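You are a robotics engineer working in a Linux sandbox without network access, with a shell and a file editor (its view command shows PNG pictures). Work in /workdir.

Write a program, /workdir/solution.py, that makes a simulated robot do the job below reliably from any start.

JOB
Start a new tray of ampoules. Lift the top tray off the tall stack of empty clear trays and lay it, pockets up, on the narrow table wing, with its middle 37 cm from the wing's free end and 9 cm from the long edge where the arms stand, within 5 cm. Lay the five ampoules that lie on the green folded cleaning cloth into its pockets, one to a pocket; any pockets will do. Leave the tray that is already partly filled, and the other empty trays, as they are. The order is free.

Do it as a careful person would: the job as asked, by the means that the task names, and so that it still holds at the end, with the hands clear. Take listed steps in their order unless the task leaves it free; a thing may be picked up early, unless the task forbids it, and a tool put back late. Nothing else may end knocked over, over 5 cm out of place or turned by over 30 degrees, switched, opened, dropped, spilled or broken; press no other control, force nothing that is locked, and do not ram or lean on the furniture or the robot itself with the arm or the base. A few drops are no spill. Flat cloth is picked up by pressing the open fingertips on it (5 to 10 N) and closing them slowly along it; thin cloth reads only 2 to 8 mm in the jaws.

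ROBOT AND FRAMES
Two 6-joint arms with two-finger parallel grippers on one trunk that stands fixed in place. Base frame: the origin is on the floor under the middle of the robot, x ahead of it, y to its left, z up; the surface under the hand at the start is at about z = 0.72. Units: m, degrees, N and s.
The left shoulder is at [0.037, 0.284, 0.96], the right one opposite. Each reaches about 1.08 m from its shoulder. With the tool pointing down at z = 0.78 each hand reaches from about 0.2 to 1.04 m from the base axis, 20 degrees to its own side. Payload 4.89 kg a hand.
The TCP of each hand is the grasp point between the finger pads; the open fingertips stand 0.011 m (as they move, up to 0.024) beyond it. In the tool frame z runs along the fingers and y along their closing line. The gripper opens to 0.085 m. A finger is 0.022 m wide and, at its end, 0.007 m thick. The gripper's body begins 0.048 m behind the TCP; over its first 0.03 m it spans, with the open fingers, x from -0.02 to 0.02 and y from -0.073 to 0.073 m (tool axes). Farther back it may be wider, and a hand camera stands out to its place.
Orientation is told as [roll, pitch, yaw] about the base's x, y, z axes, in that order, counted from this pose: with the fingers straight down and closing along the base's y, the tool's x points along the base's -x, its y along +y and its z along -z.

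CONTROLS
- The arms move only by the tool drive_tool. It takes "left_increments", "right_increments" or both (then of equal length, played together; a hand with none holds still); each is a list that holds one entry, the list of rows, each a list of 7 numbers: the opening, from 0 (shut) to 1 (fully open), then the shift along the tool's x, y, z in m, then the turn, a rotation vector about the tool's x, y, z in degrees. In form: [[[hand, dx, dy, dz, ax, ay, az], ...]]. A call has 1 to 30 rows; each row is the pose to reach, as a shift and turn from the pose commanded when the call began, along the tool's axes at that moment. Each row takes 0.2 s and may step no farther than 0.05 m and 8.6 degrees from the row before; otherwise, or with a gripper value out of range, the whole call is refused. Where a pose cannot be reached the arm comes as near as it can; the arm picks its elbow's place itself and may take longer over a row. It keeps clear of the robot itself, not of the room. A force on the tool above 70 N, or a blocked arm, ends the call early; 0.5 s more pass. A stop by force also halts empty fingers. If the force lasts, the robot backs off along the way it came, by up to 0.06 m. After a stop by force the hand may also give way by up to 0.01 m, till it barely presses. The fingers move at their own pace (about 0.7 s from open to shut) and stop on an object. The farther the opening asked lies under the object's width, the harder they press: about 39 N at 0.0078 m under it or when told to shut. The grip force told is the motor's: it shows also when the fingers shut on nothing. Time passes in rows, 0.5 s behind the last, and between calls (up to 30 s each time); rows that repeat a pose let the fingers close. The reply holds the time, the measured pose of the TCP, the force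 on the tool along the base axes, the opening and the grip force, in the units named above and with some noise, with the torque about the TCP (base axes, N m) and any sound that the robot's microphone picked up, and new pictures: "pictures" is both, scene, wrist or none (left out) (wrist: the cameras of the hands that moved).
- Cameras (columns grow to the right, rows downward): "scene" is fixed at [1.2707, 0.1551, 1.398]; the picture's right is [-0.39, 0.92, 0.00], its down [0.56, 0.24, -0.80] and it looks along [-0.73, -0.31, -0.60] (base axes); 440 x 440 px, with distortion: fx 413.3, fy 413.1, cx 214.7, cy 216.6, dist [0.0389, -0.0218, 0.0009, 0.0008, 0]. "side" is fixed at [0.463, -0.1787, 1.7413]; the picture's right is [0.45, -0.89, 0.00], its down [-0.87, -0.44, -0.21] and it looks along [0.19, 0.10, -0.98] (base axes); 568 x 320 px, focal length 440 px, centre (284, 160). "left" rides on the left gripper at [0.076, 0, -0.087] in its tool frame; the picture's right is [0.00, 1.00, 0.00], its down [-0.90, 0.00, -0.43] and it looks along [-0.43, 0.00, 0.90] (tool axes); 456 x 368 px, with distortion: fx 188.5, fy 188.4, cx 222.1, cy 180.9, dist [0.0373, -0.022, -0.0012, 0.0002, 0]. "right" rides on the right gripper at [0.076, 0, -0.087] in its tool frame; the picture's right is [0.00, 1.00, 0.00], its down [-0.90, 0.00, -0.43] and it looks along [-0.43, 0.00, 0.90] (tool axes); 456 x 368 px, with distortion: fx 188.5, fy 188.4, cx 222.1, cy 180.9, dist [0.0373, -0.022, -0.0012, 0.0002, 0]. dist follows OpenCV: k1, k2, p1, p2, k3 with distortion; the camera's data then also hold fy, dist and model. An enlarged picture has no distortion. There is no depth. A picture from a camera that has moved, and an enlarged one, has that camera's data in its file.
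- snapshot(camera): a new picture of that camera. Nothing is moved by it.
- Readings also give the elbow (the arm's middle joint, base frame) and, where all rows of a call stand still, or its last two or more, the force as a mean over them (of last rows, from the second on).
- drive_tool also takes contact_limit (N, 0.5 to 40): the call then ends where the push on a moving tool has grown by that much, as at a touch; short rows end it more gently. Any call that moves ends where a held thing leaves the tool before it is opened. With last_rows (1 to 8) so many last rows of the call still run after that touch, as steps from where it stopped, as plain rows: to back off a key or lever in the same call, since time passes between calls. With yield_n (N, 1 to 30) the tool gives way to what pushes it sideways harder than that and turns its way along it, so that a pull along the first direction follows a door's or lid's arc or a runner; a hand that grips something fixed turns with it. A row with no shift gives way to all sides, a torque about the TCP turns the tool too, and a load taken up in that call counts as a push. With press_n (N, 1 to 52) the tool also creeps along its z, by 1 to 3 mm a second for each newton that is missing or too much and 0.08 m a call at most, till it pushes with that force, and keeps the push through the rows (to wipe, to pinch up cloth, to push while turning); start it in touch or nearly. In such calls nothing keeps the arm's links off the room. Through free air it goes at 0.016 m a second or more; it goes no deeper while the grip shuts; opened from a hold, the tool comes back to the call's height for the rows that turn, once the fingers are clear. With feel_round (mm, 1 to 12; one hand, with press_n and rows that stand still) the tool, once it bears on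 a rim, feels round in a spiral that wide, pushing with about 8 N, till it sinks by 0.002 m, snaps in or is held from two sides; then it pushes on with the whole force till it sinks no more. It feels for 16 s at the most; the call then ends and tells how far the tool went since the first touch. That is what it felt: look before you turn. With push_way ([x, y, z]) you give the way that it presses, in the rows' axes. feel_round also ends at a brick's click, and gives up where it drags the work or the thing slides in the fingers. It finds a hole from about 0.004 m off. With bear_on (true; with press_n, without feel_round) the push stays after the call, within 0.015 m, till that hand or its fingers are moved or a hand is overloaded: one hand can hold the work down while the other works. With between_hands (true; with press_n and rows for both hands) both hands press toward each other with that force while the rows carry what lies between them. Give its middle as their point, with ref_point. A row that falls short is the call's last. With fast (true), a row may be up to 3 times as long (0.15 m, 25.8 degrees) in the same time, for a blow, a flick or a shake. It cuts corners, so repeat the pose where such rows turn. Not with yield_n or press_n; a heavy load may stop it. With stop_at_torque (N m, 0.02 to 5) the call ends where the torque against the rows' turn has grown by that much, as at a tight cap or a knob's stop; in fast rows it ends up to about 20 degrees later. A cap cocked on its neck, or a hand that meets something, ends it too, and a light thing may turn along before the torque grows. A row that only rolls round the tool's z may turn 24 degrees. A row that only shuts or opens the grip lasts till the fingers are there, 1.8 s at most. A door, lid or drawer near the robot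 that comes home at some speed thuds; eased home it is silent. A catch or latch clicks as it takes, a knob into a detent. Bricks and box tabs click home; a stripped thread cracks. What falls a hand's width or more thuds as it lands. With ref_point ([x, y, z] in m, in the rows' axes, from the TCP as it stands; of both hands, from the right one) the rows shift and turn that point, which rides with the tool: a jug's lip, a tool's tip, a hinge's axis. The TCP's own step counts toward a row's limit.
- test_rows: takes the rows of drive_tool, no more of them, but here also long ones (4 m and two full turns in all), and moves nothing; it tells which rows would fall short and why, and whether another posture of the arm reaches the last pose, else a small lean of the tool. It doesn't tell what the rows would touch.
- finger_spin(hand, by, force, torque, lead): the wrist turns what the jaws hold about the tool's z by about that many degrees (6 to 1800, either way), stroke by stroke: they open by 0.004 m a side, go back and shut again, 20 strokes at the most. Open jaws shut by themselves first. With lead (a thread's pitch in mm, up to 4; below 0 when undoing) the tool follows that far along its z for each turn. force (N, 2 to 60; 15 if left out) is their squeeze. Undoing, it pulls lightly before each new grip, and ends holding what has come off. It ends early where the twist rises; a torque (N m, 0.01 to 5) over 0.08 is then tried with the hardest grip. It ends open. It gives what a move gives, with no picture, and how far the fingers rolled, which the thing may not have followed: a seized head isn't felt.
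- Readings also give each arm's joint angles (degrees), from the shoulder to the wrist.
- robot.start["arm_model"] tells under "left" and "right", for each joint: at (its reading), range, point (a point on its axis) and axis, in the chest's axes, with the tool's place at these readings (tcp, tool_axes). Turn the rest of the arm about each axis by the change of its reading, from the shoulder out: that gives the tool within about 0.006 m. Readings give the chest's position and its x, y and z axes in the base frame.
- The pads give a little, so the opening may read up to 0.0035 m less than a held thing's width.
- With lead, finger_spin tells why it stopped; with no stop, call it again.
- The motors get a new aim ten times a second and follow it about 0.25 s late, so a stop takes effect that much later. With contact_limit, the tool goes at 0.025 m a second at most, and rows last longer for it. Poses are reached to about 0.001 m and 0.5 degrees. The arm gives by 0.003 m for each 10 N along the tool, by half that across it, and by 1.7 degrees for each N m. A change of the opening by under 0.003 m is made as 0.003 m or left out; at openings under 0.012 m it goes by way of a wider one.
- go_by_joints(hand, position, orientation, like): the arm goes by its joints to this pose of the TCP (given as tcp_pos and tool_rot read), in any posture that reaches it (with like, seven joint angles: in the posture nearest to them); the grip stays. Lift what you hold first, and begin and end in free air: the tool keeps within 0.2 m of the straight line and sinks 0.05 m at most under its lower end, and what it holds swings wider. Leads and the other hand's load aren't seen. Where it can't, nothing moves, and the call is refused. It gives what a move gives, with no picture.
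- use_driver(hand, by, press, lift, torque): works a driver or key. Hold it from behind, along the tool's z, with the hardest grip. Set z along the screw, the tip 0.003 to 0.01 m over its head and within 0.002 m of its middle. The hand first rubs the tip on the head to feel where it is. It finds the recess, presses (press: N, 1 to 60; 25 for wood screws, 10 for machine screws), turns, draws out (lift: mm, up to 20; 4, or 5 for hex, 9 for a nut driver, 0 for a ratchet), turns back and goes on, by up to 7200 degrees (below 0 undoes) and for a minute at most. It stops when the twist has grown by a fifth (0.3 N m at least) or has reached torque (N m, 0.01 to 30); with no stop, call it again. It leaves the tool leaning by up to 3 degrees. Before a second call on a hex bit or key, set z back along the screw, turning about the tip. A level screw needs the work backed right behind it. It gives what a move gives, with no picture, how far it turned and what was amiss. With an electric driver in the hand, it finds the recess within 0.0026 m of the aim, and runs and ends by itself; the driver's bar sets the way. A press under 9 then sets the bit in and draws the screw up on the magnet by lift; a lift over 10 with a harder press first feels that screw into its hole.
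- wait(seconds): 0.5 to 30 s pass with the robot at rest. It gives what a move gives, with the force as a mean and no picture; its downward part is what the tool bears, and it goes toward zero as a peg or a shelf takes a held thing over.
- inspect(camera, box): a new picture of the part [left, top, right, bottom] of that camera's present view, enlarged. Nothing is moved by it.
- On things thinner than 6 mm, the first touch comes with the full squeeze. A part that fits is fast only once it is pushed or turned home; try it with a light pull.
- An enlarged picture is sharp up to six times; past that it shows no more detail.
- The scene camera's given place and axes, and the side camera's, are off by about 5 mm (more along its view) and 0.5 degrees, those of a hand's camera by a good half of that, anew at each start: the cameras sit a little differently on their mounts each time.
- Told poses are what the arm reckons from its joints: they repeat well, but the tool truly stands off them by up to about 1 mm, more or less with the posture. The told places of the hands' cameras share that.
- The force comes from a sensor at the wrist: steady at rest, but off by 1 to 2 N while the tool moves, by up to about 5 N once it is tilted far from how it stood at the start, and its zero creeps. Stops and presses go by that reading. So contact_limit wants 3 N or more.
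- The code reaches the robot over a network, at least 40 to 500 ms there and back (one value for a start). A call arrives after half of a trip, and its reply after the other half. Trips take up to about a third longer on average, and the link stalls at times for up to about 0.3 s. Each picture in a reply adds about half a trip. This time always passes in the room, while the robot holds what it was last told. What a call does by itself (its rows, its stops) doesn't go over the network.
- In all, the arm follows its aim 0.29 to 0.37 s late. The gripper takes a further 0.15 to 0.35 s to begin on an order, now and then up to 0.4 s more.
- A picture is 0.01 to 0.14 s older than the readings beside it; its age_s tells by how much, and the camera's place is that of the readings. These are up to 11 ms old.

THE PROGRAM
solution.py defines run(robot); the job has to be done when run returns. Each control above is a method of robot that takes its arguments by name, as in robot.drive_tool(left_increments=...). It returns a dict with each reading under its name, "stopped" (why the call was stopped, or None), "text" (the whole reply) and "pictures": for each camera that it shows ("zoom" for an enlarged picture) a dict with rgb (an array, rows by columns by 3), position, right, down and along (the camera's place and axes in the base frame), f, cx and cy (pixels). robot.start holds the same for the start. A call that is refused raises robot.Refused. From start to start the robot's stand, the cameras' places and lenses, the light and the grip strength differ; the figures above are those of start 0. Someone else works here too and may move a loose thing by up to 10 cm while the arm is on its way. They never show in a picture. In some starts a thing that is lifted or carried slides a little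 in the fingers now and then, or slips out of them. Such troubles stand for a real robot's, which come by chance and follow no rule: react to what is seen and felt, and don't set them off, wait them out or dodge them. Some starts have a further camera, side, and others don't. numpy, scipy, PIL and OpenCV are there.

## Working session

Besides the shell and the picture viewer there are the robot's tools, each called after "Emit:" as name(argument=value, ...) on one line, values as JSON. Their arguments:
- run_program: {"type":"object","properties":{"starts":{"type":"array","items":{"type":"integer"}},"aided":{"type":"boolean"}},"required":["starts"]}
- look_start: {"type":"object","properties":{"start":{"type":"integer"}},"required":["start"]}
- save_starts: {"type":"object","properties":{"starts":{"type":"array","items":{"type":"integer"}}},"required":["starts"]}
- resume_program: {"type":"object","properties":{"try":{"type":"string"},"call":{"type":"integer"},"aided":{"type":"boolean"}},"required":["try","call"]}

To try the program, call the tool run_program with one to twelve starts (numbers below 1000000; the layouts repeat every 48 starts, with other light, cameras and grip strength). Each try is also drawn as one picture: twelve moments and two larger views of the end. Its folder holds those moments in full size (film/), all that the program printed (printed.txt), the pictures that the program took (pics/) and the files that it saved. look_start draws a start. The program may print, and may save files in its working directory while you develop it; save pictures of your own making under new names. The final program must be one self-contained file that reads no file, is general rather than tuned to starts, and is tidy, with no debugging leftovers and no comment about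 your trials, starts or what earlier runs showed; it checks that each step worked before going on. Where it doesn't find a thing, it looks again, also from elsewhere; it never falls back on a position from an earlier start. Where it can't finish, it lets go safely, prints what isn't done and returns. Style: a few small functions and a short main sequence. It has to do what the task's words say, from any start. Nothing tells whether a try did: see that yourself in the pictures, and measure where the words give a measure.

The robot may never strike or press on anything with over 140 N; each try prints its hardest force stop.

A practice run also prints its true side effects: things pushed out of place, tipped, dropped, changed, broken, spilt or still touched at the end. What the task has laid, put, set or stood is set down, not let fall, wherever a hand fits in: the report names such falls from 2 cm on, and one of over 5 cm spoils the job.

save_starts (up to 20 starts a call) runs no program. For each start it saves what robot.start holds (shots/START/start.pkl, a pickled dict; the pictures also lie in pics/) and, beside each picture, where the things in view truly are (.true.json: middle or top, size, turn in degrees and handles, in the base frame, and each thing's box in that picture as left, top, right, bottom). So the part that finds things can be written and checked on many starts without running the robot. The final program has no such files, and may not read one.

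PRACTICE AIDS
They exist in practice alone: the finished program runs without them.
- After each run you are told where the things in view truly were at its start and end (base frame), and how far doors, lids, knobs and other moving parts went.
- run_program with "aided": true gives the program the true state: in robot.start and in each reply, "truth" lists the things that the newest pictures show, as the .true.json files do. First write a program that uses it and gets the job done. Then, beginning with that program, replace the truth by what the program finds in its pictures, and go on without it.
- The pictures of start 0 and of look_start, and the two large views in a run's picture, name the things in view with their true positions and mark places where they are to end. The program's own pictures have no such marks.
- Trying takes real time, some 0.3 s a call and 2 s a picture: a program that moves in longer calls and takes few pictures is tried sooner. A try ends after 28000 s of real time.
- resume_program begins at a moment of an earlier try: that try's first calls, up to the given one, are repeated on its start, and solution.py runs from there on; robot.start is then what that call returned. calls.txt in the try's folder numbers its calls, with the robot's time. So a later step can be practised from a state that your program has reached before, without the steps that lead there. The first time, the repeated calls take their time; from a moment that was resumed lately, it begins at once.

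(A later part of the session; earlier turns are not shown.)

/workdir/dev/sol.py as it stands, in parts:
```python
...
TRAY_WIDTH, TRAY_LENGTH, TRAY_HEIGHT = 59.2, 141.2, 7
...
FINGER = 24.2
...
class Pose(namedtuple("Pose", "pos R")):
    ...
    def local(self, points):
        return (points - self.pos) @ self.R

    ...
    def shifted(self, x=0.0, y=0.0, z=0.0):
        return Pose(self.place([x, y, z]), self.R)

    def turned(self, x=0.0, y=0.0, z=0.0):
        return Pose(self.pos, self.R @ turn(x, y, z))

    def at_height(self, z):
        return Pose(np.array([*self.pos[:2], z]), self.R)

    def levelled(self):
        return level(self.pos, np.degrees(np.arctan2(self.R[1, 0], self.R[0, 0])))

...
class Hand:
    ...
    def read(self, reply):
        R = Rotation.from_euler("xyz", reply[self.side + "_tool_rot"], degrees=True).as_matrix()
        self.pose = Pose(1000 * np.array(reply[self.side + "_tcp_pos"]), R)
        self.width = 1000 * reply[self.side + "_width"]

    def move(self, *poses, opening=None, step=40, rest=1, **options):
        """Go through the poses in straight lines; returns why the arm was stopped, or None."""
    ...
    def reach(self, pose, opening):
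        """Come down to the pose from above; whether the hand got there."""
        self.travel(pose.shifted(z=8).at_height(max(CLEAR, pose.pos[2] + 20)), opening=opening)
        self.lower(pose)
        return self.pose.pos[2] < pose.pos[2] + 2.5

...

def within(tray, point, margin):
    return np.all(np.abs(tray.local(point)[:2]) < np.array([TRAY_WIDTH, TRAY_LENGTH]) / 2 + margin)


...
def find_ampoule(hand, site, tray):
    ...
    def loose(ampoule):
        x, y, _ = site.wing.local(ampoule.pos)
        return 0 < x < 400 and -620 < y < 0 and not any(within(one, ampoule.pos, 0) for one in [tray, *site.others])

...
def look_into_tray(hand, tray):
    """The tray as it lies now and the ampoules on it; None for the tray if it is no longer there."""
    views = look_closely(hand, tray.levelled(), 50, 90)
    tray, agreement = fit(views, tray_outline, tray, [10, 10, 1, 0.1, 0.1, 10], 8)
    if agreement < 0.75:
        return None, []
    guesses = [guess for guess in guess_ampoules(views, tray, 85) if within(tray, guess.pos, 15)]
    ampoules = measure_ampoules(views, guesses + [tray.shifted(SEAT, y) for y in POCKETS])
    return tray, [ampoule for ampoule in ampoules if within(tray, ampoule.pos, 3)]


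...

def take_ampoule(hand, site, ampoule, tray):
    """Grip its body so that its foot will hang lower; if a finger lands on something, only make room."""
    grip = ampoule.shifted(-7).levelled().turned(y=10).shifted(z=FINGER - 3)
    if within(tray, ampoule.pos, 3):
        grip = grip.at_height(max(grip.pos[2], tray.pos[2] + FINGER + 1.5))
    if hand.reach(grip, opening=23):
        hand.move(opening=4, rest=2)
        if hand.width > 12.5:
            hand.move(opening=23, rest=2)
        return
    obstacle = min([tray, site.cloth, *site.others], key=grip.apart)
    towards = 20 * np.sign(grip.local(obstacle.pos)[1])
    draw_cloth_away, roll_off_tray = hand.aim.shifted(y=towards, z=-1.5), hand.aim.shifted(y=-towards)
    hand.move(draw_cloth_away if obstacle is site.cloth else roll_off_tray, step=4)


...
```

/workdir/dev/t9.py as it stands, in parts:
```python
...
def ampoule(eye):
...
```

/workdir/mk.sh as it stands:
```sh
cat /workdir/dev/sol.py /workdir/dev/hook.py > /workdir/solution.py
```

View /workdir/view/a.png

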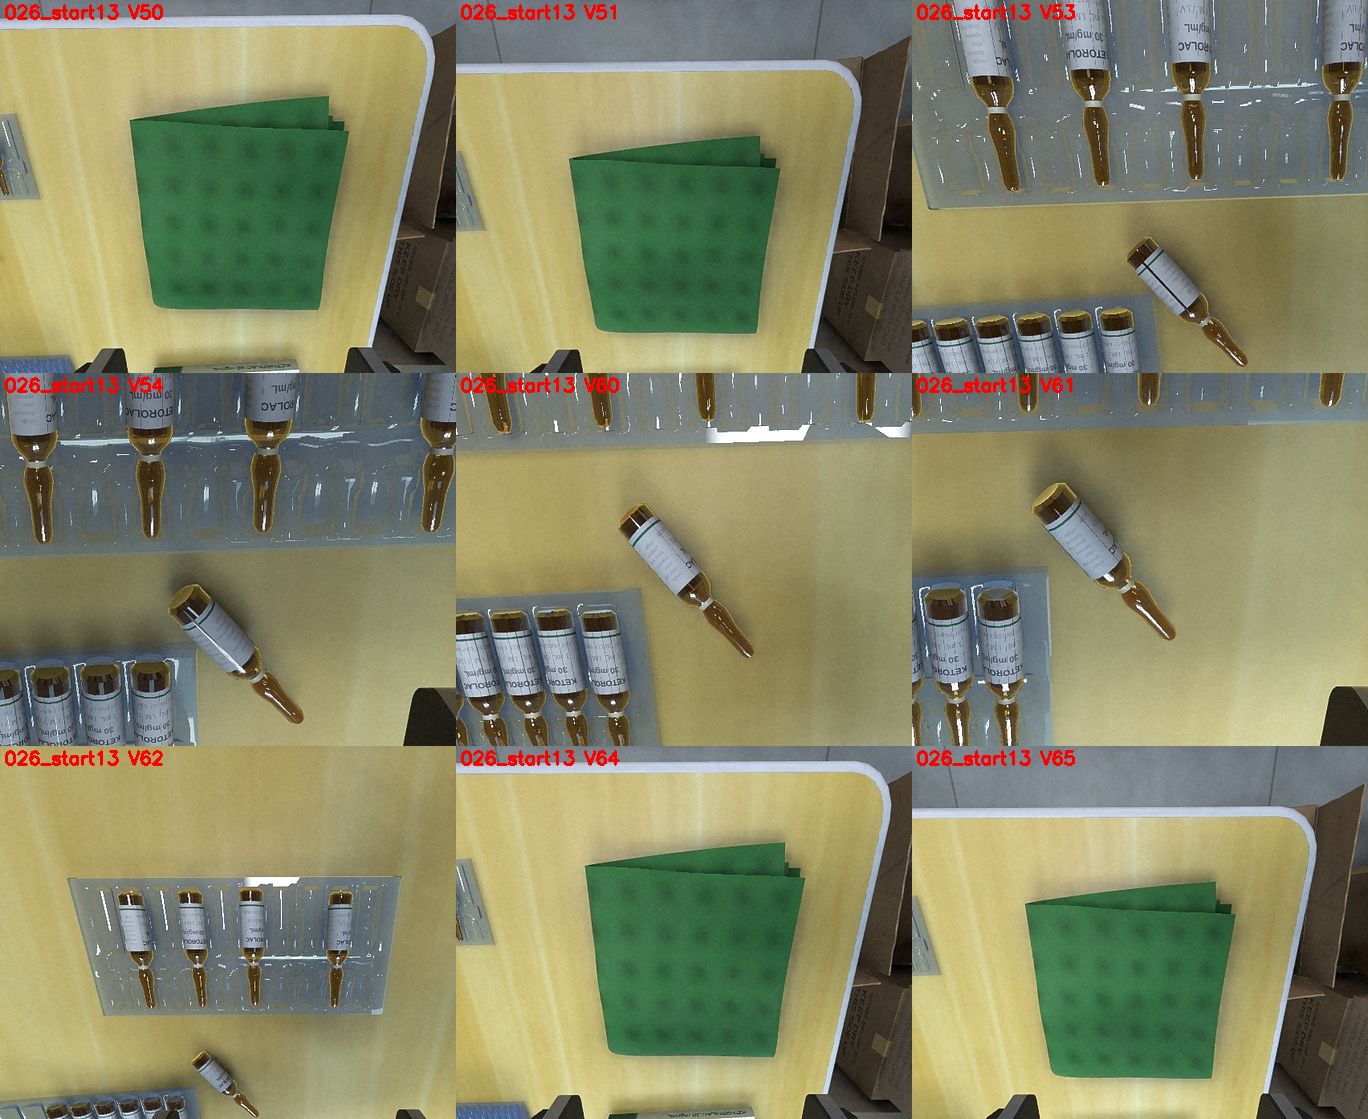

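```bash
cd /workdir/dev; python3 - <<'E'
s=open('sol.py').read()
def rep(a,b):
    global s
    assert s.count(a)==1,(a,s.count(a))
    s=s.replace(a,b)
rep('''def within(tray, point, margin):
    return np.all(np.abs(tray.local(point)[:2]) < np.array([TRAY_WIDTH, TRAY_LENGTH]) / 2 + margin)
''','''def gap(tray, thing):
    """How far the thing's middle lies outside the tray's rim; below zero inside it."""
    return np.max(np.abs(tray.local(thing.pos)[:2]) - np.array([TRAY_WIDTH, TRAY_LENGTH]) / 2)
''')
rep("not any(within(one, ampoule.pos, 0) for one in [tray, *site.others])","all(gap(one, ampoule) > 0 for one in [tray, *site.others])")
rep("if within(tray, guess.pos, 15)]","if gap(tray, guess) < 15]")
rep("if within(tray, ampoule.pos, 3)]","if gap(tray, ampoule) < 3]")
rep('''def take_ampoule(hand, site, ampoule, tray):
    """Grip its body so that its foot will hang lower; if a finger lands on something, only make room."""
    grip = ampoule.shifted(-7).levelled().turned(y=10).shifted(z=FINGER - 3)
    if within(tray, ampoule.pos, 3):
        grip = grip.at_height(max(grip.pos[2], tray.pos[2] + FINGER + 1.5))
    if hand.reach(grip, opening=23):
        hand.move(opening=4, rest=2)
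        if hand.width > 12.5:
            hand.move(opening=23, rest=2)
        return
    obstacle = min([tray, site.cloth, *site.others], key=grip.apart)
    towards = 20 * np.sign(grip.local(obstacle.pos)[1])
    draw_cloth_away, roll_off_tray = hand.aim.shifted(y=towards, z=-1.5), hand.aim.shifted(y=-towards)
    hand.move(draw_cloth_away if obstacle is site.cloth else roll_off_tray, step=4)
''','''def make_room(hand, site, tray):
    """A finger has landed on something: roll the ampoule off a tray's rim, or draw the cloth away from it."""
    room, side = min((gap(one, hand.aim.shifted(y=15 * side)), side) for one in [tray, *site.others] for side in (-1, 1))
    if room < 18:
        hand.move(hand.aim.shifted(y=-20 * side), step=4)
    else:
        hand.move(hand.aim.shifted(y=np.copysign(20, hand.aim.local(site.cloth.pos)[1]), z=-1.5), step=4)


def take_ampoule(hand, site, ampoule, tray):
    """Grip its body so that its foot will hang lower; let go again if more than the ampoule is caught."""
    grip = ampoule.shifted(-7).levelled().turned(y=10).shifted(z=FINGER - 3)
    if gap(tray, ampoule) < 3:
        grip = grip.at_height(max(grip.pos[2], tray.pos[2] + FINGER + 1.5))
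    if not hand.reach(grip, opening=23):
        return make_room(hand, site, tray)
    hand.move(opening=4, rest=2)
    if hand.width > 12.5:
        hand.move(opening=23, rest=2)
''')
open('sol.py','w').write(s)
E
grep -n within sol.py; awk 'length>120{print FILENAME":"NR": "length}' sol.py; cd ..; sh mk.sh; python3 -c "import ast;ast.parse(open('solution.py').read())"
```

```text
149:    """Poses in the frames' planes, within the radius, that the rating likes in all views; the best first."""
sol.py:423: 127
sol.py:456: 126
sol.py:462: 130
sol.py:659: 121
```

Emit:
run_program(starts=[100,101,102,103,104,105,106,107,108,109,110,111])

```text
start 100: the program ran to its end; ended at 240 s after 144 calls; force stops 0; side effects: none; picture: runs/027_start100/film.png
truly, at the start (base frame, m): empty ampoule tray middle [0.806, -0.129, 0.771], turned -88.0 degrees; narrow table wing top [0.69, -0.08, 0.72], turned -90.0 degrees; ampoule middle [0.636, 0.045, 0.745], turned -90.0 degrees; empty ampoule tray top [0.806, -0.129, 0.768], turned -88.0 degrees; ampoule middle [0.636, 0.09, 0.745], turned -90.0 degrees; ampoule middle [0.636, 0.135, 0.745], turned -90.0 degrees; ampoule middle [0.636, 0.18, 0.745], turned -90.0 degrees; ampoule middle [0.696, 0.11, 0.745], turned -90.0 degrees; long carton flap middle [0.646, -0.428, 0.798], turned to 204.1 degrees (shut 0.0, open 170.0); carton end flap middle [0.809, 0.174, 0.729], turned to 0.0 degrees (shut 0.0, open 92.0); empty ampoule tray middle [0.739, -0.302, 0.73], turned -179.0 degrees; ampoule middle [0.694, -0.511, 0.781], turned 138.0 degrees; ampoule middle [0.679, -0.51, 0.779], turned -40.0 degrees; folded cleaning cloth middle [0.63, 0.11, 0.73], turned -90.0 degrees; empty ampoule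 tray middle [0.74, -0.302, 0.723], turned -178.0 degrees; ampoule middle [0.678, -0.523, 0.776], turned -42.0 degrees
truly, at the end (base frame, m): empty ampoule tray middle [0.585, -0.123, 0.723], turned -90.0 degrees; narrow table wing top [0.69, -0.08, 0.72], turned -90.0 degrees; ampoule middle [0.586, -0.181, 0.726], turned -90.0 degrees; empty ampoule tray top [0.585, -0.123, 0.721], turned -90.0 degrees; ampoule middle [0.585, -0.155, 0.726], turned -89.0 degrees; ampoule middle [0.585, -0.103, 0.726], turned -90.0 degrees; ampoule middle [0.585, -0.077, 0.726], turned -90.0 degrees; ampoule middle [0.585, -0.129, 0.726], turned -89.0 degrees; short carton flap middle [0.513, -0.609, 0.824], turned to 3.9 degrees (shut 0.0, open 170.0); ampoule middle [0.604, -0.517, 0.779], turned 79.0 degrees; long carton flap middle [0.646, -0.428, 0.798], turned to 204.1 degrees (shut 0.0, open 170.0); ampoule middle [0.596, -0.574, 0.78], turned -21.0 degrees; ampoule middle [0.618, -0.52, 0.772], turned 101.0 degrees; ampoule middle [0.622, -0.528, 0.778], turned 106.0 degrees; ampoule middle [0.641, -0.507, 0.779], turned -69.0 degrees; ampoule middle [0.632, -0.499, 0.769], turned -102.0 degrees
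truly, parts that move: long carton flap turns from 0 (shut) to 170 (open) degrees: 204.1 at the start, 204.1 to 204.1 on the way, 204.1 at the end; carton end flap turns from 0 (shut) to 92 (open) degrees: 0 at the start, 0 to 0 on the way, 0 at the end; carton end flap turns from 0 (shut) to 92 (open) degrees: 0 at the start, 0 to 0 on the way, 0 at the end; carton side panel turns from 86 (shut) to 0 (open) degrees: 0.9 at the start, 0.9 to 0.9 on the way, 0.9 at the end; carton front panel turns from 86 (shut) to 0 (open) degrees: 0.9 at the start, 0.9 to 0.9 on the way, 0.9 at the end; carton side panel turns from 86 (shut) to 0 (open) degrees: 0.9 at the start, 0.9 to 0.9 on the way, 0.9 at the end; short carton flap turns from 0 (shut) to 170 (open) degrees: 3.9 at the start, 3.9 to 3.9 on the way, 3.9 at the end; carton end flap turns from 0 (shut) to 92 (open) degrees: 0 at the start, 0 to 0 on the way, 0 at the end
Done: the new tray lies at its place with five ampoules in its pockets.
t 240.2 trays 1 amps 5 nudges 0 slips 0

start 101: the program ran to its end; ended at 228 s after 144 calls; force stops 0; side effects: none; picture: runs/027_start101/film.png
truly, at the start (base frame, m): empty ampoule tray middle [0.856, -0.129, 0.771], turned -88.0 degrees; narrow table wing top [0.74, -0.08, 0.72], turned -90.0 degrees; ampoule middle [0.686, 0.045, 0.745], turned -90.0 degrees; empty ampoule tray top [0.856, -0.129, 0.768], turned -88.0 degrees; ampoule middle [0.686, 0.09, 0.745], turned -90.0 degrees; ampoule middle [0.686, 0.135, 0.745], turned -90.0 degrees; ampoule middle [0.686, 0.18, 0.745], turned -90.0 degrees; ampoule middle [0.746, 0.11, 0.745], turned -90.0 degrees; ampoule middle [0.724, -0.191, 0.726], turned -87.0 degrees; ampoule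 middle [0.725, -0.204, 0.726], turned -87.0 degrees; ampoule middle [0.723, -0.178, 0.726], turned -87.0 degrees; ampoule middle [0.723, -0.165, 0.726], turned -87.0 degrees; ampoule middle [0.722, -0.152, 0.726], turned -87.0 degrees; begun ampoule tray middle [0.724, -0.198, 0.723], turned -87.0 degrees; ampoule middle [0.721, -0.139, 0.726], turned -87.0 degrees; folded cleaning cloth middle [0.68, 0.11, 0.73], turned -90.0 degrees
truly, at the end (base frame, m): empty ampoule tray middle [0.631, -0.124, 0.723], turned -89.0 degrees; narrow table wing top [0.74, -0.08, 0.72], turned -90.0 degrees; ampoule middle [0.632, -0.182, 0.726], turned -90.0 degrees; empty ampoule tray top [0.631, -0.124, 0.721], turned -89.0 degrees; ampoule middle [0.631, -0.156, 0.726], turned -89.0 degrees; ampoule middle [0.631, -0.104, 0.726], turned -90.0 degrees; ampoule middle [0.631, -0.078, 0.726], turned -89.0 degrees; ampoule middle [0.631, -0.13, 0.726], turned -90.0 degrees; short carton flap middle [0.563, -0.609, 0.824], turned to 3.9 degrees (shut 0.0, open 170.0); ampoule middle [0.608, -0.532, 0.776], turned -54.0 degrees; ampoule middle [0.608, -0.553, 0.773], turned 87.0 degrees; ampoule middle [0.618, -0.535, 0.769], turned -53.0 degrees; ampoule middle [0.654, -0.517, 0.779], turned 79.0 degrees; ampoule middle [0.572, -0.61, 0.769], turned -37.0 degrees; ampoule middle [0.603, -0.575, 0.769], turned 84.0 degrees; ampoule middle [0.597, -0.585, 0.769], turned -104.0 degrees
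truly, parts that move: short carton flap turns from 0 (shut) to 170 (open) degrees: 3.9 at the start, 3.9 to 3.9 on the way, 3.9 at the end; carton end flap turns from 0 (shut) to 92 (open) degrees: 0 at the start, 0 to 0 on the way, 0 at the end; carton side panel turns from 86 (shut) to 0 (open) degrees: 0.9 at the start, 0.9 to 0.9 on the way, 0.9 at the end; carton front panel turns from 86 (shut) to 0 (open) degrees: 0.9 at the start, 0.9 to 0.9 on the way, 0.9 at the end; carton side panel turns from 86 (shut) to 0 (open) degrees: 0.9 at the start, 0.9 to 0.9 on the way, 0.9 at the end; carton side panel turns from 86 (shut) to 0 (open) degrees: 0.9 at the start, 0.9 to 0.9 on the way, 0.9 at the end
Done: the new tray lies at its place with five ampoules in its pockets.
t 228.3 trays 1 amps 5 nudges 0 slips 0

start 102: the program ran to its end; ended at 260 s after 144 calls; force stops 0; side effects: none; picture: runs/027_start102/film.png
truly, at the start (base frame, m): empty ampoule tray middle [0.806, -0.179, 0.771], turned -88.0 degrees; narrow table wing top [0.69, -0.13, 0.72], turned -90.0 degrees; ampoule middle [0.636, -0.005, 0.745], turned -90.0 degrees; empty ampoule tray top [0.806, -0.179, 0.768], turned -88.0 degrees; ampoule middle [0.636, 0.04, 0.745], turned -90.0 degrees; ampoule middle [0.636, 0.085, 0.745], turned -90.0 degrees; ampoule middle [0.636, 0.13, 0.745], turned -90.0 degrees; ampoule middle [0.696, 0.06, 0.745], turned -90.0 degrees; folded cleaning cloth middle [0.63, 0.06, 0.73], turned -90.0 degrees; long carton flap middle [0.646, -0.478, 0.798], turned to 204.1 degrees (shut 0.0, open 170.0); ampoule middle [0.675, -0.254, 0.726], turned -87.0 degrees; ampoule middle [0.674, -0.241, 0.726], turned -87.0 degrees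; ampoule middle [0.673, -0.228, 0.726], turned -87.0 degrees; ampoule middle [0.673, -0.215, 0.726], turned -87.0 degrees; begun ampoule tray middle [0.674, -0.248, 0.723], turned -87.0 degrees; ampoule middle [0.672, -0.202, 0.726], turned -87.0 degrees
truly, at the end (base frame, m): empty ampoule tray middle [0.579, -0.168, 0.723], turned -87.0 degrees; narrow table wing top [0.69, -0.13, 0.72], turned -90.0 degrees; ampoule middle [0.582, -0.227, 0.726], turned -87.0 degrees; empty ampoule tray top [0.579, -0.168, 0.721], turned -87.0 degrees; ampoule middle [0.581, -0.201, 0.726], turned -87.0 degrees; ampoule middle [0.578, -0.149, 0.726], turned -88.0 degrees; ampoule middle [0.577, -0.123, 0.726], turned -86.0 degrees; ampoule middle [0.579, -0.175, 0.726], turned -88.0 degrees; short carton flap middle [0.513, -0.659, 0.824], turned to 3.9 degrees (shut 0.0, open 170.0); long carton flap middle [0.646, -0.478, 0.798], turned to 204.1 degrees (shut 0.0, open 170.0); ampoule middle [0.558, -0.582, 0.776], turned -54.0 degrees; ampoule middle [0.539, -0.59, 0.769], turned -29.0 degrees; ampoule middle [0.604, -0.567, 0.779], turned 79.0 degrees; ampoule middle [0.568, -0.585, 0.769], turned -53.0 degrees; ampoule middle [0.558, -0.603, 0.773], turned 87.0 degrees; ampoule middle [0.618, -0.57, 0.772], turned 101.0 degrees
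truly, parts that move: long carton flap turns from 0 (shut) to 170 (open) degrees: 204.1 at the start, 204.1 to 204.1 on the way, 204.1 at the end; short carton flap turns from 0 (shut) to 170 (open) degrees: 3.9 at the start, 3.9 to 3.9 on the way, 3.9 at the end; carton side panel turns from 86 (shut) to 0 (open) degrees: 0.9 at the start, 0.9 to 0.9 on the way, 0.9 at the end; carton front panel turns from 86 (shut) to 0 (open) degrees: 0.9 at the start, 0.9 to 0.9 on the way, 0.9 at the end; carton end flap turns from 0 (shut) to 92 (open) degrees: 0 at the start, 0 to 0 on the way, 0 at the end; carton side panel turns from 86 (shut) to 0 (open) degrees: 0.9 at the start, 0.9 to 0.9 on the way, 0.9 at the end; carton side panel turns from 86 (shut) to 0 (open) degrees: 0.9 at the start, 0.9 to 0.9 on the way, 0.9 at the end
Done: the new tray lies at its place with five ampoules in its pockets.
t 259.4 trays 1 amps 5 nudges 0 slips 0

start 103: the program ran to its end; ended at 253 s after 146 calls; force stops 0; side effects: none; picture: runs/027_start103/film.png
truly, at the start (base frame, m): empty ampoule tray middle [0.906, -0.079, 0.771], turned -88.0 degrees; narrow table wing top [0.79, -0.03, 0.72], turned -90.0 degrees; ampoule middle [0.736, 0.095, 0.745], turned -90.0 degrees; empty ampoule tray top [0.906, -0.079, 0.768], turned -88.0 degrees; ampoule middle [0.736, 0.14, 0.745], turned -90.0 degrees; ampoule middle [0.736, 0.185, 0.745], turned -90.0 degrees; ampoule middle [0.736, 0.23, 0.745], turned -90.0 degrees; ampoule middle [0.796, 0.16, 0.745], turned -90.0 degrees; long carton flap middle [0.746, -0.378, 0.798], turned to 204.1 degrees (shut 0.0, open 170.0); ampoule middle [0.775, -0.154, 0.726], turned -87.0 degrees; ampoule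 middle [0.774, -0.141, 0.726], turned -87.0 degrees; ampoule middle [0.773, -0.128, 0.726], turned -87.0 degrees; ampoule middle [0.773, -0.115, 0.726], turned -87.0 degrees; begun ampoule tray middle [0.774, -0.148, 0.723], turned -87.0 degrees; ampoule middle [0.772, -0.102, 0.726], turned -87.0 degrees; ampoule middle [0.771, -0.089, 0.726], turned -87.0 degrees
truly, at the end (base frame, m): empty ampoule tray middle [0.684, -0.079, 0.723], turned -88.0 degrees; narrow table wing top [0.79, -0.03, 0.72], turned -90.0 degrees; ampoule middle [0.685, -0.137, 0.726], turned -88.0 degrees; empty ampoule tray top [0.684, -0.079, 0.721], turned -88.0 degrees; ampoule middle [0.685, -0.111, 0.726], turned -88.0 degrees; ampoule middle [0.684, -0.059, 0.726], turned -88.0 degrees; ampoule middle [0.683, -0.033, 0.726], turned -87.0 degrees; ampoule middle [0.684, -0.085, 0.726], turned -88.0 degrees; short carton flap middle [0.613, -0.559, 0.824], turned to 3.9 degrees (shut 0.0, open 170.0); ampoule middle [0.639, -0.49, 0.769], turned -29.0 degrees; ampoule middle [0.658, -0.482, 0.776], turned -54.0 degrees; ampoule middle [0.658, -0.503, 0.773], turned 87.0 degrees; ampoule middle [0.647, -0.535, 0.769], turned -104.0 degrees; ampoule middle [0.653, -0.525, 0.769], turned 84.0 degrees; ampoule middle [0.668, -0.485, 0.769], turned -53.0 degrees; ampoule middle [0.682, -0.516, 0.769], turned -94.0 degrees
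truly, parts that move: long carton flap turns from 0 (shut) to 170 (open) degrees: 204.1 at the start, 204.1 to 204.1 on the way, 204.1 at the end; short carton flap turns from 0 (shut) to 170 (open) degrees: 3.9 at the start, 3.9 to 3.9 on the way, 3.9 at the end; carton end flap turns from 0 (shut) to 92 (open) degrees: 0 at the start, 0 to 0 on the way, 0 at the end; carton side panel turns from 86 (shut) to 0 (open) degrees: 0.9 at the start, 0.9 to 0.9 on the way, 0.9 at the end; carton side panel turns from 86 (shut) to 0 (open) degrees: 0.9 at the start, 0.9 to 0.9 on the way, 0.9 at the end; carton front panel turns from 86 (shut) to 0 (open) degrees: 0.9 at the start, 0.9 to 0.9 on the way, 0.9 at the end; carton side panel turns from 86 (shut) to 0 (open) degrees: 0.9 at the start, 0.9 to 0.9 on the way, 0.9 at the end
Done: the new tray lies at its place with five ampoules in its pockets.
t 252.4 trays 1 amps 5 nudges 0 slips 0

start 104: the program ran to its end; ended at 232 s after 144 calls; force stops 0; side effects: none; picture: runs/027_start104/film.png
truly, at the start (base frame, m): empty ampoule tray middle [0.806, -0.079, 0.771], turned -88.0 degrees; narrow table wing top [0.69, -0.03, 0.72], turned -90.0 degrees; ampoule middle [0.636, 0.095, 0.745], turned -90.0 degrees; empty ampoule tray top [0.806, -0.079, 0.768], turned -88.0 degrees; ampoule middle [0.636, 0.14, 0.745], turned -90.0 degrees; ampoule middle [0.636, 0.185, 0.745], turned -90.0 degrees; ampoule middle [0.636, 0.23, 0.745], turned -90.0 degrees; ampoule middle [0.696, 0.16, 0.745], turned -90.0 degrees; ampoule middle [0.675, -0.154, 0.726], turned -87.0 degrees; long carton flap middle [0.646, -0.378, 0.798], turned to 204.1 degrees (shut 0.0, open 170.0); ampoule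 middle [0.674, -0.141, 0.726], turned -87.0 degrees; ampoule middle [0.673, -0.128, 0.726], turned -87.0 degrees; begun ampoule tray middle [0.674, -0.148, 0.723], turned -87.0 degrees; ampoule middle [0.673, -0.115, 0.726], turned -87.0 degrees; ampoule middle [0.672, -0.102, 0.726], turned -87.0 degrees; ampoule middle [0.671, -0.089, 0.726], turned -87.0 degrees
truly, at the end (base frame, m): empty ampoule tray middle [0.58, -0.079, 0.723], turned -88.0 degrees; narrow table wing top [0.69, -0.03, 0.72], turned -90.0 degrees; ampoule middle [0.582, -0.137, 0.726], turned -88.0 degrees; empty ampoule tray top [0.58, -0.079, 0.721], turned -88.0 degrees; ampoule middle [0.581, -0.111, 0.726], turned -88.0 degrees; ampoule middle [0.579, -0.059, 0.726], turned -87.0 degrees; ampoule middle [0.578, -0.033, 0.726], turned -87.0 degrees; ampoule middle [0.58, -0.085, 0.726], turned -88.0 degrees; short carton flap middle [0.513, -0.559, 0.824], turned to 3.9 degrees (shut 0.0, open 170.0); ampoule middle [0.558, -0.503, 0.773], turned 87.0 degrees; ampoule middle [0.604, -0.467, 0.779], turned 79.0 degrees; ampoule middle [0.522, -0.56, 0.769], turned -37.0 degrees; ampoule middle [0.547, -0.535, 0.769], turned -104.0 degrees; ampoule middle [0.581, -0.518, 0.78], turned -113.0 degrees; ampoule middle [0.582, -0.516, 0.769], turned -94.0 degrees; ampoule middle [0.596, -0.524, 0.78], turned -21.0 degrees
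truly, parts that move: long carton flap turns from 0 (shut) to 170 (open) degrees: 204.1 at the start, 204.1 to 204.1 on the way, 204.1 at the end; short carton flap turns from 0 (shut) to 170 (open) degrees: 3.9 at the start, 3.9 to 3.9 on the way, 3.9 at the end; carton side panel turns from 86 (shut) to 0 (open) degrees: 0.9 at the start, 0.9 to 0.9 on the way, 0.9 at the end; carton front panel turns from 86 (shut) to 0 (open) degrees: 0.9 at the start, 0.9 to 0.9 on the way, 0.9 at the end; carton end flap turns from 0 (shut) to 92 (open) degrees: 0 at the start, 0 to 0 on the way, 0 at the end; carton end flap turns from 0 (shut) to 92 (open) degrees: 0 at the start, 0 to 0 on the way, 0 at the end; carton side panel turns from 86 (shut) to 0 (open) degrees: 0.9 at the start, 0.9 to 0.9 on the way, 0.9 at the end; carton side panel turns from 86 (shut) to 0 (open) degrees: 0.9 at the start, 0.9 to 0.9 on the way, 0.9 at the end
Done: the new tray lies at its place with five ampoules in its pockets.
t 231.4 trays 1 amps 5 nudges 0 slips 0

start 105: the program ran to its end; ended at 258 s after 144 calls; force stops 0; side effects: none; picture: runs/027_start105/film.png
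truly, at the start (base frame, m): empty ampoule tray middle [0.906, -0.129, 0.771], turned -88.0 degrees; narrow table wing top [0.79, -0.08, 0.72], turned -90.0 degrees; ampoule middle [0.736, 0.045, 0.745], turned -90.0 degrees; empty ampoule tray top [0.906, -0.129, 0.768], turned -88.0 degrees; ampoule middle [0.736, 0.09, 0.745], turned -90.0 degrees; ampoule middle [0.736, 0.135, 0.745], turned -90.0 degrees; ampoule middle [0.736, 0.18, 0.745], turned -90.0 degrees; ampoule middle [0.796, 0.11, 0.745], turned -90.0 degrees; long carton flap middle [0.746, -0.428, 0.798], turned to 204.1 degrees (shut 0.0, open 170.0); ampoule middle [0.667, -0.5, 0.774], turned 80.0 degrees; ampoule middle [0.679, -0.493, 0.769], turned -90.0 degrees; ampoule middle [0.741, -0.507, 0.779], turned -69.0 degrees; ampoule middle [0.732, -0.499, 0.769], turned -102.0 degrees; ampoule middle [0.704, -0.517, 0.779], turned 79.0 degrees; ampoule middle [0.692, -0.508, 0.769], turned -86.0 degrees; ampoule middle [0.779, -0.51, 0.779], turned -40.0 degrees
truly, at the end (base frame, m): empty ampoule tray middle [0.686, -0.121, 0.723], turned -89.0 degrees; narrow table wing top [0.79, -0.08, 0.72], turned -90.0 degrees; ampoule middle [0.685, -0.179, 0.726], turned -89.0 degrees; empty ampoule tray top [0.686, -0.121, 0.721], turned -89.0 degrees; ampoule middle [0.686, -0.153, 0.726], turned -89.0 degrees; ampoule middle [0.685, -0.101, 0.726], turned -90.0 degrees; ampoule middle [0.685, -0.075, 0.726], turned -89.0 degrees; ampoule middle [0.686, -0.127, 0.726], turned -88.0 degrees; short carton flap middle [0.613, -0.609, 0.824], turned to 3.9 degrees (shut 0.0, open 170.0); ampoule middle [0.639, -0.54, 0.769], turned -29.0 degrees; ampoule middle [0.658, -0.532, 0.776], turned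 -54.0 degrees; ampoule middle [0.667, -0.5, 0.774], turned 80.0 degrees; ampoule middle [0.658, -0.553, 0.773], turned 87.0 degrees; ampoule middle [0.668, -0.535, 0.769], turned -53.0 degrees; ampoule middle [0.679, -0.493, 0.769], turned -90.0 degrees; ampoule middle [0.692, -0.508, 0.769], turned -86.0 degrees
truly, parts that move: long carton flap turns from 0 (shut) to 170 (open) degrees: 204.1 at the start, 204.1 to 204.1 on the way, 204.1 at the end; short carton flap turns from 0 (shut) to 170 (open) degrees: 3.9 at the start, 3.9 to 3.9 on the way, 3.9 at the end; carton end flap turns from 0 (shut) to 92 (open) degrees: 0 at the start, 0 to 0 on the way, 0 at the end; carton side panel turns from 86 (shut) to 0 (open) degrees: 0.9 at the start, 0.9 to 0.9 on the way, 0.9 at the end; carton front panel turns from 86 (shut) to 0 (open) degrees: 0.9 at the start, 0.9 to 0.9 on the way, 0.9 at the end; carton side panel turns from 86 (shut) to 0 (open) degrees: 0.9 at the start, 0.9 to 0.9 on the way, 0.9 at the end; carton end flap turns from 0 (shut) to 92 (open) degrees: 0 at the start, 0 to 0 on the way, 0 at the end; carton end flap turns from 0 (shut) to 92 (open) degrees: 0 at the start, 0 to 0 on the way, 0 at the end
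Done: the new tray lies at its place with five ampoules in its pockets.
t 258.3 trays 1 amps 5 nudges 0 slips 0

start 106: the program ran to its end; ended at 224 s after 144 calls; force stops 0; side effects: none; picture: runs/027_start106/film.png
truly, at the start (base frame, m): empty ampoule tray middle [0.806, -0.129, 0.771], turned -88.0 degrees; narrow table wing top [0.69, -0.08, 0.72], turned -90.0 degrees; ampoule middle [0.636, 0.045, 0.745], turned -90.0 degrees; empty ampoule tray top [0.806, -0.129, 0.768], turned -88.0 degrees; ampoule middle [0.636, 0.09, 0.745], turned -90.0 degrees; ampoule middle [0.636, 0.135, 0.745], turned -90.0 degrees; ampoule middle [0.636, 0.18, 0.745], turned -90.0 degrees; ampoule middle [0.696, 0.11, 0.745], turned -90.0 degrees; long carton flap middle [0.646, -0.428, 0.798], turned to 204.1 degrees (shut 0.0, open 170.0); empty ampoule tray middle [0.74, -0.302, 0.73], turned -179.0 degrees; ampoule middle [0.694, -0.511, 0.781], turned 138.0 degrees; ampoule middle [0.679, -0.51, 0.779], turned -40.0 degrees; empty ampoule tray middle [0.74, -0.301, 0.723], turned -178.0 degrees; ampoule middle [0.678, -0.523, 0.776], turned -42.0 degrees; ampoule middle [0.727, -0.532, 0.78], turned -178.0 degrees; ampoule middle [0.682, -0.534, 0.779], turned -25.0 degrees
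truly, at the end (base frame, m): empty ampoule tray middle [0.587, -0.123, 0.723], turned -88.0 degrees; narrow table wing top [0.69, -0.08, 0.72], turned -90.0 degrees; ampoule middle [0.588, -0.182, 0.726], turned -88.0 degrees; empty ampoule tray top [0.587, -0.123, 0.721], turned -88.0 degrees; ampoule middle [0.588, -0.156, 0.726], turned -89.0 degrees; ampoule middle [0.587, -0.104, 0.726], turned -88.0 degrees; ampoule middle [0.585, -0.078, 0.726], turned -89.0 degrees; ampoule middle [0.587, -0.13, 0.726], turned -89.0 degrees; short carton flap middle [0.514, -0.609, 0.824], turned to 3.9 degrees (shut 0.0, open 170.0); ampoule middle [0.558, -0.532, 0.776], turned -54.0 degrees; ampoule middle [0.539, -0.54, 0.769], turned -29.0 degrees; ampoule middle [0.604, -0.517, 0.779], turned 79.0 degrees; long carton flap middle [0.646, -0.428, 0.798], turned to 204.1 degrees (shut 0.0, open 170.0); ampoule middle [0.568, -0.535, 0.769], turned -53.0 degrees; ampoule middle [0.558, -0.553, 0.773], turned 87.0 degrees; ampoule middle [0.582, -0.568, 0.78], turned -113.0 degrees
truly, parts that move: long carton flap turns from 0 (shut) to 170 (open) degrees: 204.1 at the start, 204.1 to 204.1 on the way, 204.1 at the end; short carton flap turns from 0 (shut) to 170 (open) degrees: 3.9 at the start, 3.9 to 3.9 on the way, 3.9 at the end; carton end flap turns from 0 (shut) to 92 (open) degrees: 0 at the start, 0 to 0 on the way, 0 at the end; carton side panel turns from 86 (shut) to 0 (open) degrees: 0.9 at the start, 0.9 to 0.9 on the way, 0.9 at the end; carton front panel turns from 86 (shut) to 0 (open) degrees: 0.9 at the start, 0.9 to 0.9 on the way, 0.9 at the end; carton end flap turns from 0 (shut) to 92 (open) degrees: 0 at the start, 0 to 0 on the way, 0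 at the end; carton end flap turns from 0 (shut) to 92 (open) degrees: 0 at the start, 0 to 0 on the way, 0 at the end; carton side panel turns from 86 (shut) to 0 (open) degrees: 0.9 at the start, 0.9 to 0.9 on the way, 0.9 at the end
Done: the new tray lies at its place with five ampoules in its pockets.
t 223.6 trays 1 amps 5 nudges 0 slips 0

start 107: the program ran to its end; ended at 262 s after 144 calls; force stops 0; side effects: none; picture: runs/027_start107/film.png
truly, at the start (base frame, m): empty ampoule tray middle [0.856, -0.129, 0.771], turned -88.0 degrees; narrow table wing top [0.74, -0.08, 0.72], turned -90.0 degrees; ampoule middle [0.686, 0.045, 0.745], turned -90.0 degrees; empty ampoule tray top [0.856, -0.129, 0.768], turned -88.0 degrees; ampoule middle [0.686, 0.09, 0.745], turned -90.0 degrees; ampoule middle [0.686, 0.135, 0.745], turned -90.0 degrees; ampoule middle [0.686, 0.18, 0.745], turned -90.0 degrees; ampoule middle [0.746, 0.11, 0.745], turned -90.0 degrees; long carton flap middle [0.696, -0.428, 0.798], turned to 204.1 degrees (shut 0.0, open 170.0); empty ampoule tray middle [0.789, -0.302, 0.73], turned -179.0 degrees; empty ampoule tray middle [0.79, -0.302, 0.723], turned -178.0 degrees; ampoule middle [0.725, -0.204, 0.726], turned -87.0 degrees; ampoule middle [0.724, -0.191, 0.726], turned -87.0 degrees; begun ampoule tray middle [0.724, -0.198, 0.723], turned -87.0 degrees; ampoule middle [0.723, -0.178, 0.726], turned -87.0 degrees; ampoule middle [0.744, -0.511, 0.781], turned 138.0 degrees
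truly, at the end (base frame, m): empty ampoule tray middle [0.631, -0.125, 0.723], turned -89.0 degrees; narrow table wing top [0.74, -0.08, 0.72], turned -90.0 degrees; ampoule middle [0.632, -0.184, 0.726], turned -89.0 degrees; empty ampoule tray top [0.631, -0.125, 0.721], turned -89.0 degrees; ampoule middle [0.631, -0.158, 0.726], turned -89.0 degrees; ampoule middle [0.631, -0.106, 0.726], turned -90.0 degrees; ampoule middle [0.631, -0.08, 0.726], turned -90.0 degrees; ampoule middle [0.631, -0.132, 0.726], turned -89.0 degrees; short carton flap middle [0.563, -0.609, 0.824], turned to 3.9 degrees (shut 0.0, open 170.0); ampoule middle [0.608, -0.553, 0.773], turned 87.0 degrees; ampoule middle [0.654, -0.517, 0.779], turned 79.0 degrees; ampoule middle [0.572, -0.61, 0.769], turned -37.0 degrees; ampoule middle [0.603, -0.575, 0.769], turned 84.0 degrees; ampoule middle [0.597, -0.585, 0.769], turned -104.0 degrees; ampoule middle [0.632, -0.566, 0.769], turned -94.0 degrees; ampoule middle [0.631, -0.568, 0.78], turned -113.0 degrees
truly, parts that move: long carton flap turns from 0 (shut) to 170 (open) degrees: 204.1 at the start, 204.1 to 204.1 on the way, 204.1 at the end; short carton flap turns from 0 (shut) to 170 (open) degrees: 3.9 at the start, 3.9 to 3.9 on the way, 3.9 at the end; carton end flap turns from 0 (shut) to 92 (open) degrees: 0 at the start, 0 to 0 on the way, 0 at the end; carton side panel turns from 86 (shut) to 0 (open) degrees: 0.9 at the start, 0.9 to 0.9 on the way, 0.9 at the end; carton front panel turns from 86 (shut) to 0 (open) degrees: 0.9 at the start, 0.9 to 0.9 on the way, 0.9 at the end; carton side panel turns from 86 (shut) to 0 (open) degrees: 0.9 at the start, 0.9 to 0.9 on the way, 0.9 at the end; carton end flap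 turns from 0 (shut) to 92 (open) degrees: 0 at the start, 0 to 0 on the way, 0 at the end; carton end flap turns from 0 (shut) to 92 (open) degrees: 0 at the start, 0 to 0 on the way, 0 at the end
Done: the new tray lies at its place with five ampoules in its pockets.
t 261.6 trays 1 amps 5 nudges 0 slips 0

start 108: the program ran to its end; ended at 274 s after 144 calls; force stops 0; side effects: none; picture: runs/027_start108/film.png
truly, at the start (base frame, m): empty ampoule tray middle [0.806, -0.179, 0.771], turned -88.0 degrees; narrow table wing top [0.69, -0.13, 0.72], turned -90.0 degrees; ampoule middle [0.636, -0.005, 0.745], turned -90.0 degrees; empty ampoule tray top [0.806, -0.179, 0.768], turned -88.0 degrees; ampoule middle [0.636, 0.04, 0.745], turned -90.0 degrees; ampoule middle [0.636, 0.085, 0.745], turned -90.0 degrees; ampoule middle [0.636, 0.13, 0.745], turned -90.0 degrees; ampoule middle [0.696, 0.06, 0.745], turned -90.0 degrees; folded cleaning cloth middle [0.63, 0.06, 0.73], turned -90.0 degrees; long carton flap middle [0.646, -0.478, 0.798], turned to 204.1 degrees (shut 0.0, open 170.0); ampoule middle [0.675, -0.254, 0.726], turned -87.0 degrees; ampoule middle [0.674, -0.241, 0.726], turned -87.0 degrees; begun ampoule tray middle [0.674, -0.248, 0.723], turned -87.0 degrees; ampoule middle [0.673, -0.228, 0.726], turned -87.0 degrees; ampoule middle [0.673, -0.215, 0.726], turned -87.0 degrees; ampoule middle [0.567, -0.55, 0.774], turned 80.0 degrees
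truly, at the end (base frame, m): empty ampoule tray middle [0.582, -0.171, 0.723], turned -89.0 degrees; narrow table wing top [0.69, -0.13, 0.72], turned -90.0 degrees; ampoule middle [0.583, -0.23, 0.726], turned -89.0 degrees; empty ampoule tray top [0.582, -0.171, 0.721], turned -89.0 degrees; ampoule middle [0.583, -0.204, 0.726], turned -89.0 degrees; ampoule middle [0.582, -0.152, 0.726], turned -90.0 degrees; ampoule middle [0.582, -0.126, 0.726], turned -90.0 degrees; ampoule middle [0.582, -0.178, 0.726], turned -89.0 degrees; short carton flap middle [0.513, -0.659, 0.824], turned to 3.9 degrees (shut 0.0, open 170.0); ampoule middle [0.567, -0.55, 0.774], turned 80.0 degrees; long carton flap middle [0.646, -0.478, 0.798], turned to 204.1 degrees (shut 0.0, open 170.0); ampoule middle [0.558, -0.582, 0.776], turned -54.0 degrees; ampoule middle [0.579, -0.543, 0.769], turned -90.0 degrees; ampoule middle [0.539, -0.59, 0.769], turned -29.0 degrees; ampoule middle [0.604, -0.567, 0.779], turned 79.0 degrees; ampoule middle [0.592, -0.558, 0.769], turned -86.0 degrees
truly, parts that move: long carton flap turns from 0 (shut) to 170 (open) degrees: 204.1 at the start, 204.1 to 204.1 on the way, 204.1 at the end; carton end flap turns from 0 (shut) to 92 (open) degrees: 0 at the start, 0 to 0 on the way, 0 at the end; carton side panel turns from 86 (shut) to 0 (open) degrees: 0.9 at the start, 0.9 to 0.9 on the way, 0.9 at the end; carton front panel turns from 86 (shut) to 0 (open) degrees: 0.9 at the start, 0.9 to 0.9 on the way, 0.9 at the end; short carton flap turns from 0 (shut) to 170 (open) degrees: 3.9 at the start, 3.9 to 3.9 on the way, 3.9 at the end; carton end flap turns from 0 (shut) to 92 (open) degrees: 0 at the start, 0 to 0 on the way, 0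 at the end; carton end flap turns from 0 (shut) to 92 (open) degrees: 0 at the start, 0 to 0 on the way, 0 at the end
Done: the new tray lies at its place with five ampoules in its pockets.
t 273.6 trays 1 amps 5 nudges 0 slips 0

start 109: the program ran to its end; ended at 242 s after 144 calls; force stops 0; side effects: none; picture: runs/027_start109/film.png
truly, at the start (base frame, m): empty ampoule tray middle [0.906, -0.079, 0.771], turned -88.0 degrees; narrow table wing top [0.79, -0.03, 0.72], turned -90.0 degrees; ampoule middle [0.736, 0.095, 0.745], turned -90.0 degrees; empty ampoule tray top [0.906, -0.079, 0.768], turned -88.0 degrees; ampoule middle [0.736, 0.14, 0.745], turned -90.0 degrees; ampoule middle [0.736, 0.185, 0.745], turned -90.0 degrees; ampoule middle [0.736, 0.23, 0.745], turned -90.0 degrees; ampoule middle [0.796, 0.16, 0.745], turned -90.0 degrees; long carton flap middle [0.746, -0.378, 0.798], turned to 204.1 degrees (shut 0.0, open 170.0); ampoule middle [0.667, -0.45, 0.774], turned 80.0 degrees; ampoule middle [0.626, -0.47, 0.769], turned 163.0 degrees; ampoule middle [0.679, -0.443, 0.769], turned -90.0 degrees; ampoule middle [0.692, -0.458, 0.769], turned -86.0 degrees; ampoule middle [0.658, -0.482, 0.776], turned -54.0 degrees; ampoule middle [0.704, -0.467, 0.779], turned 79.0 degrees; ampoule middle [0.732, -0.449, 0.769], turned -102.0 degrees
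truly, at the end (base frame, m): empty ampoule tray middle [0.682, -0.073, 0.723], turned -89.0 degrees; narrow table wing top [0.79, -0.03, 0.72], turned -90.0 degrees; ampoule middle [0.683, -0.131, 0.726], turned -88.0 degrees; empty ampoule tray top [0.682, -0.073, 0.721], turned -89.0 degrees; ampoule middle [0.682, -0.105, 0.726], turned -88.0 degrees; ampoule middle [0.681, -0.053, 0.726], turned -89.0 degrees; ampoule middle [0.68, -0.027, 0.726], turned -89.0 degrees; ampoule middle [0.682, -0.079, 0.726], turned -89.0 degrees; short carton flap middle [0.613, -0.559, 0.824], turned to 3.9 degrees (shut 0.0, open 170.0); ampoule middle [0.626, -0.47, 0.769], turned 163.0 degrees; ampoule middle [0.658, -0.482, 0.776], turned -54.0 degrees; ampoule middle [0.667, -0.45, 0.774], turned 80.0 degrees; ampoule middle [0.658, -0.503, 0.773], turned 87.0 degrees; ampoule middle [0.647, -0.535, 0.769], turned -104.0 degrees; ampoule middle [0.653, -0.525, 0.769], turned 84.0 degrees; ampoule middle [0.668, -0.485, 0.769], turned -53.0 degrees
truly, parts that move: long carton flap turns from 0 (shut) to 170 (open) degrees: 204.1 at the start, 204.1 to 204.1 on the way, 204.1 at the end; short carton flap turns from 0 (shut) to 170 (open) degrees: 3.9 at the start, 3.9 to 3.9 on the way, 3.9 at the end; carton side panel turns from 86 (shut) to 0 (open) degrees: 0.9 at the start, 0.9 to 0.9 on the way, 0.9 at the end; carton front panel turns from 86 (shut) to 0 (open) degrees: 0.9 at the start, 0.9 to 0.9 on the way, 0.9 at the end; carton end flap turns from 0 (shut) to 92 (open) degrees: 0 at the start, 0 to 0 on the way, 0 at the end; carton end flap turns from 0 (shut) to 92 (open) degrees: 0 at the start, 0 to 0 on the way, 0 at the end; carton side panel turns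 from 86 (shut) to 0 (open) degrees: 0.9 at the start, 0.9 to 0.9 on the way, 0.9 at the end; carton side panel turns from 86 (shut) to 0 (open) degrees: 0.9 at the start, 0.9 to 0.9 on the way, 0.9 at the end
Done: the new tray lies at its place with five ampoules in its pockets.
t 242.0 trays 1 amps 5 nudges 0 slips 0

start 110: the program ran to its end; ended at 294 s after 157 calls; force stops 0; side effects: none; picture: runs/027_start110/film.png
truly, at the start (base frame, m): empty ampoule tray middle [0.806, -0.079, 0.771], turned -88.0 degrees; narrow table wing top [0.69, -0.03, 0.72], turned -90.0 degrees; ampoule middle [0.636, 0.095, 0.745], turned -90.0 degrees; empty ampoule tray top [0.806, -0.079, 0.768], turned -88.0 degrees; ampoule middle [0.636, 0.14, 0.745], turned -90.0 degrees; ampoule middle [0.636, 0.185, 0.745], turned -90.0 degrees; ampoule middle [0.636, 0.23, 0.745], turned -90.0 degrees; ampoule middle [0.696, 0.16, 0.745], turned -90.0 degrees; long carton flap middle [0.646, -0.378, 0.798], turned to 204.1 degrees (shut 0.0, open 170.0); carton end flap middle [0.809, 0.224, 0.729], turned to 0.0 degrees (shut 0.0, open 92.0); folded cleaning cloth middle [0.63, 0.16, 0.73], turned -90.0 degrees; ampoule middle [0.679, -0.46, 0.779], turned -40.0 degrees; ampoule middle [0.694, -0.461, 0.781], turned 138.0 degrees; empty ampoule tray middle [0.739, -0.252, 0.73], turned -179.0 degrees; ampoule middle [0.604, -0.467, 0.779], turned 79.0 degrees; carton side panel middle [0.78, 0.148, 0.73], turned to 0.9 degrees (shut 86.0, open 0.0)
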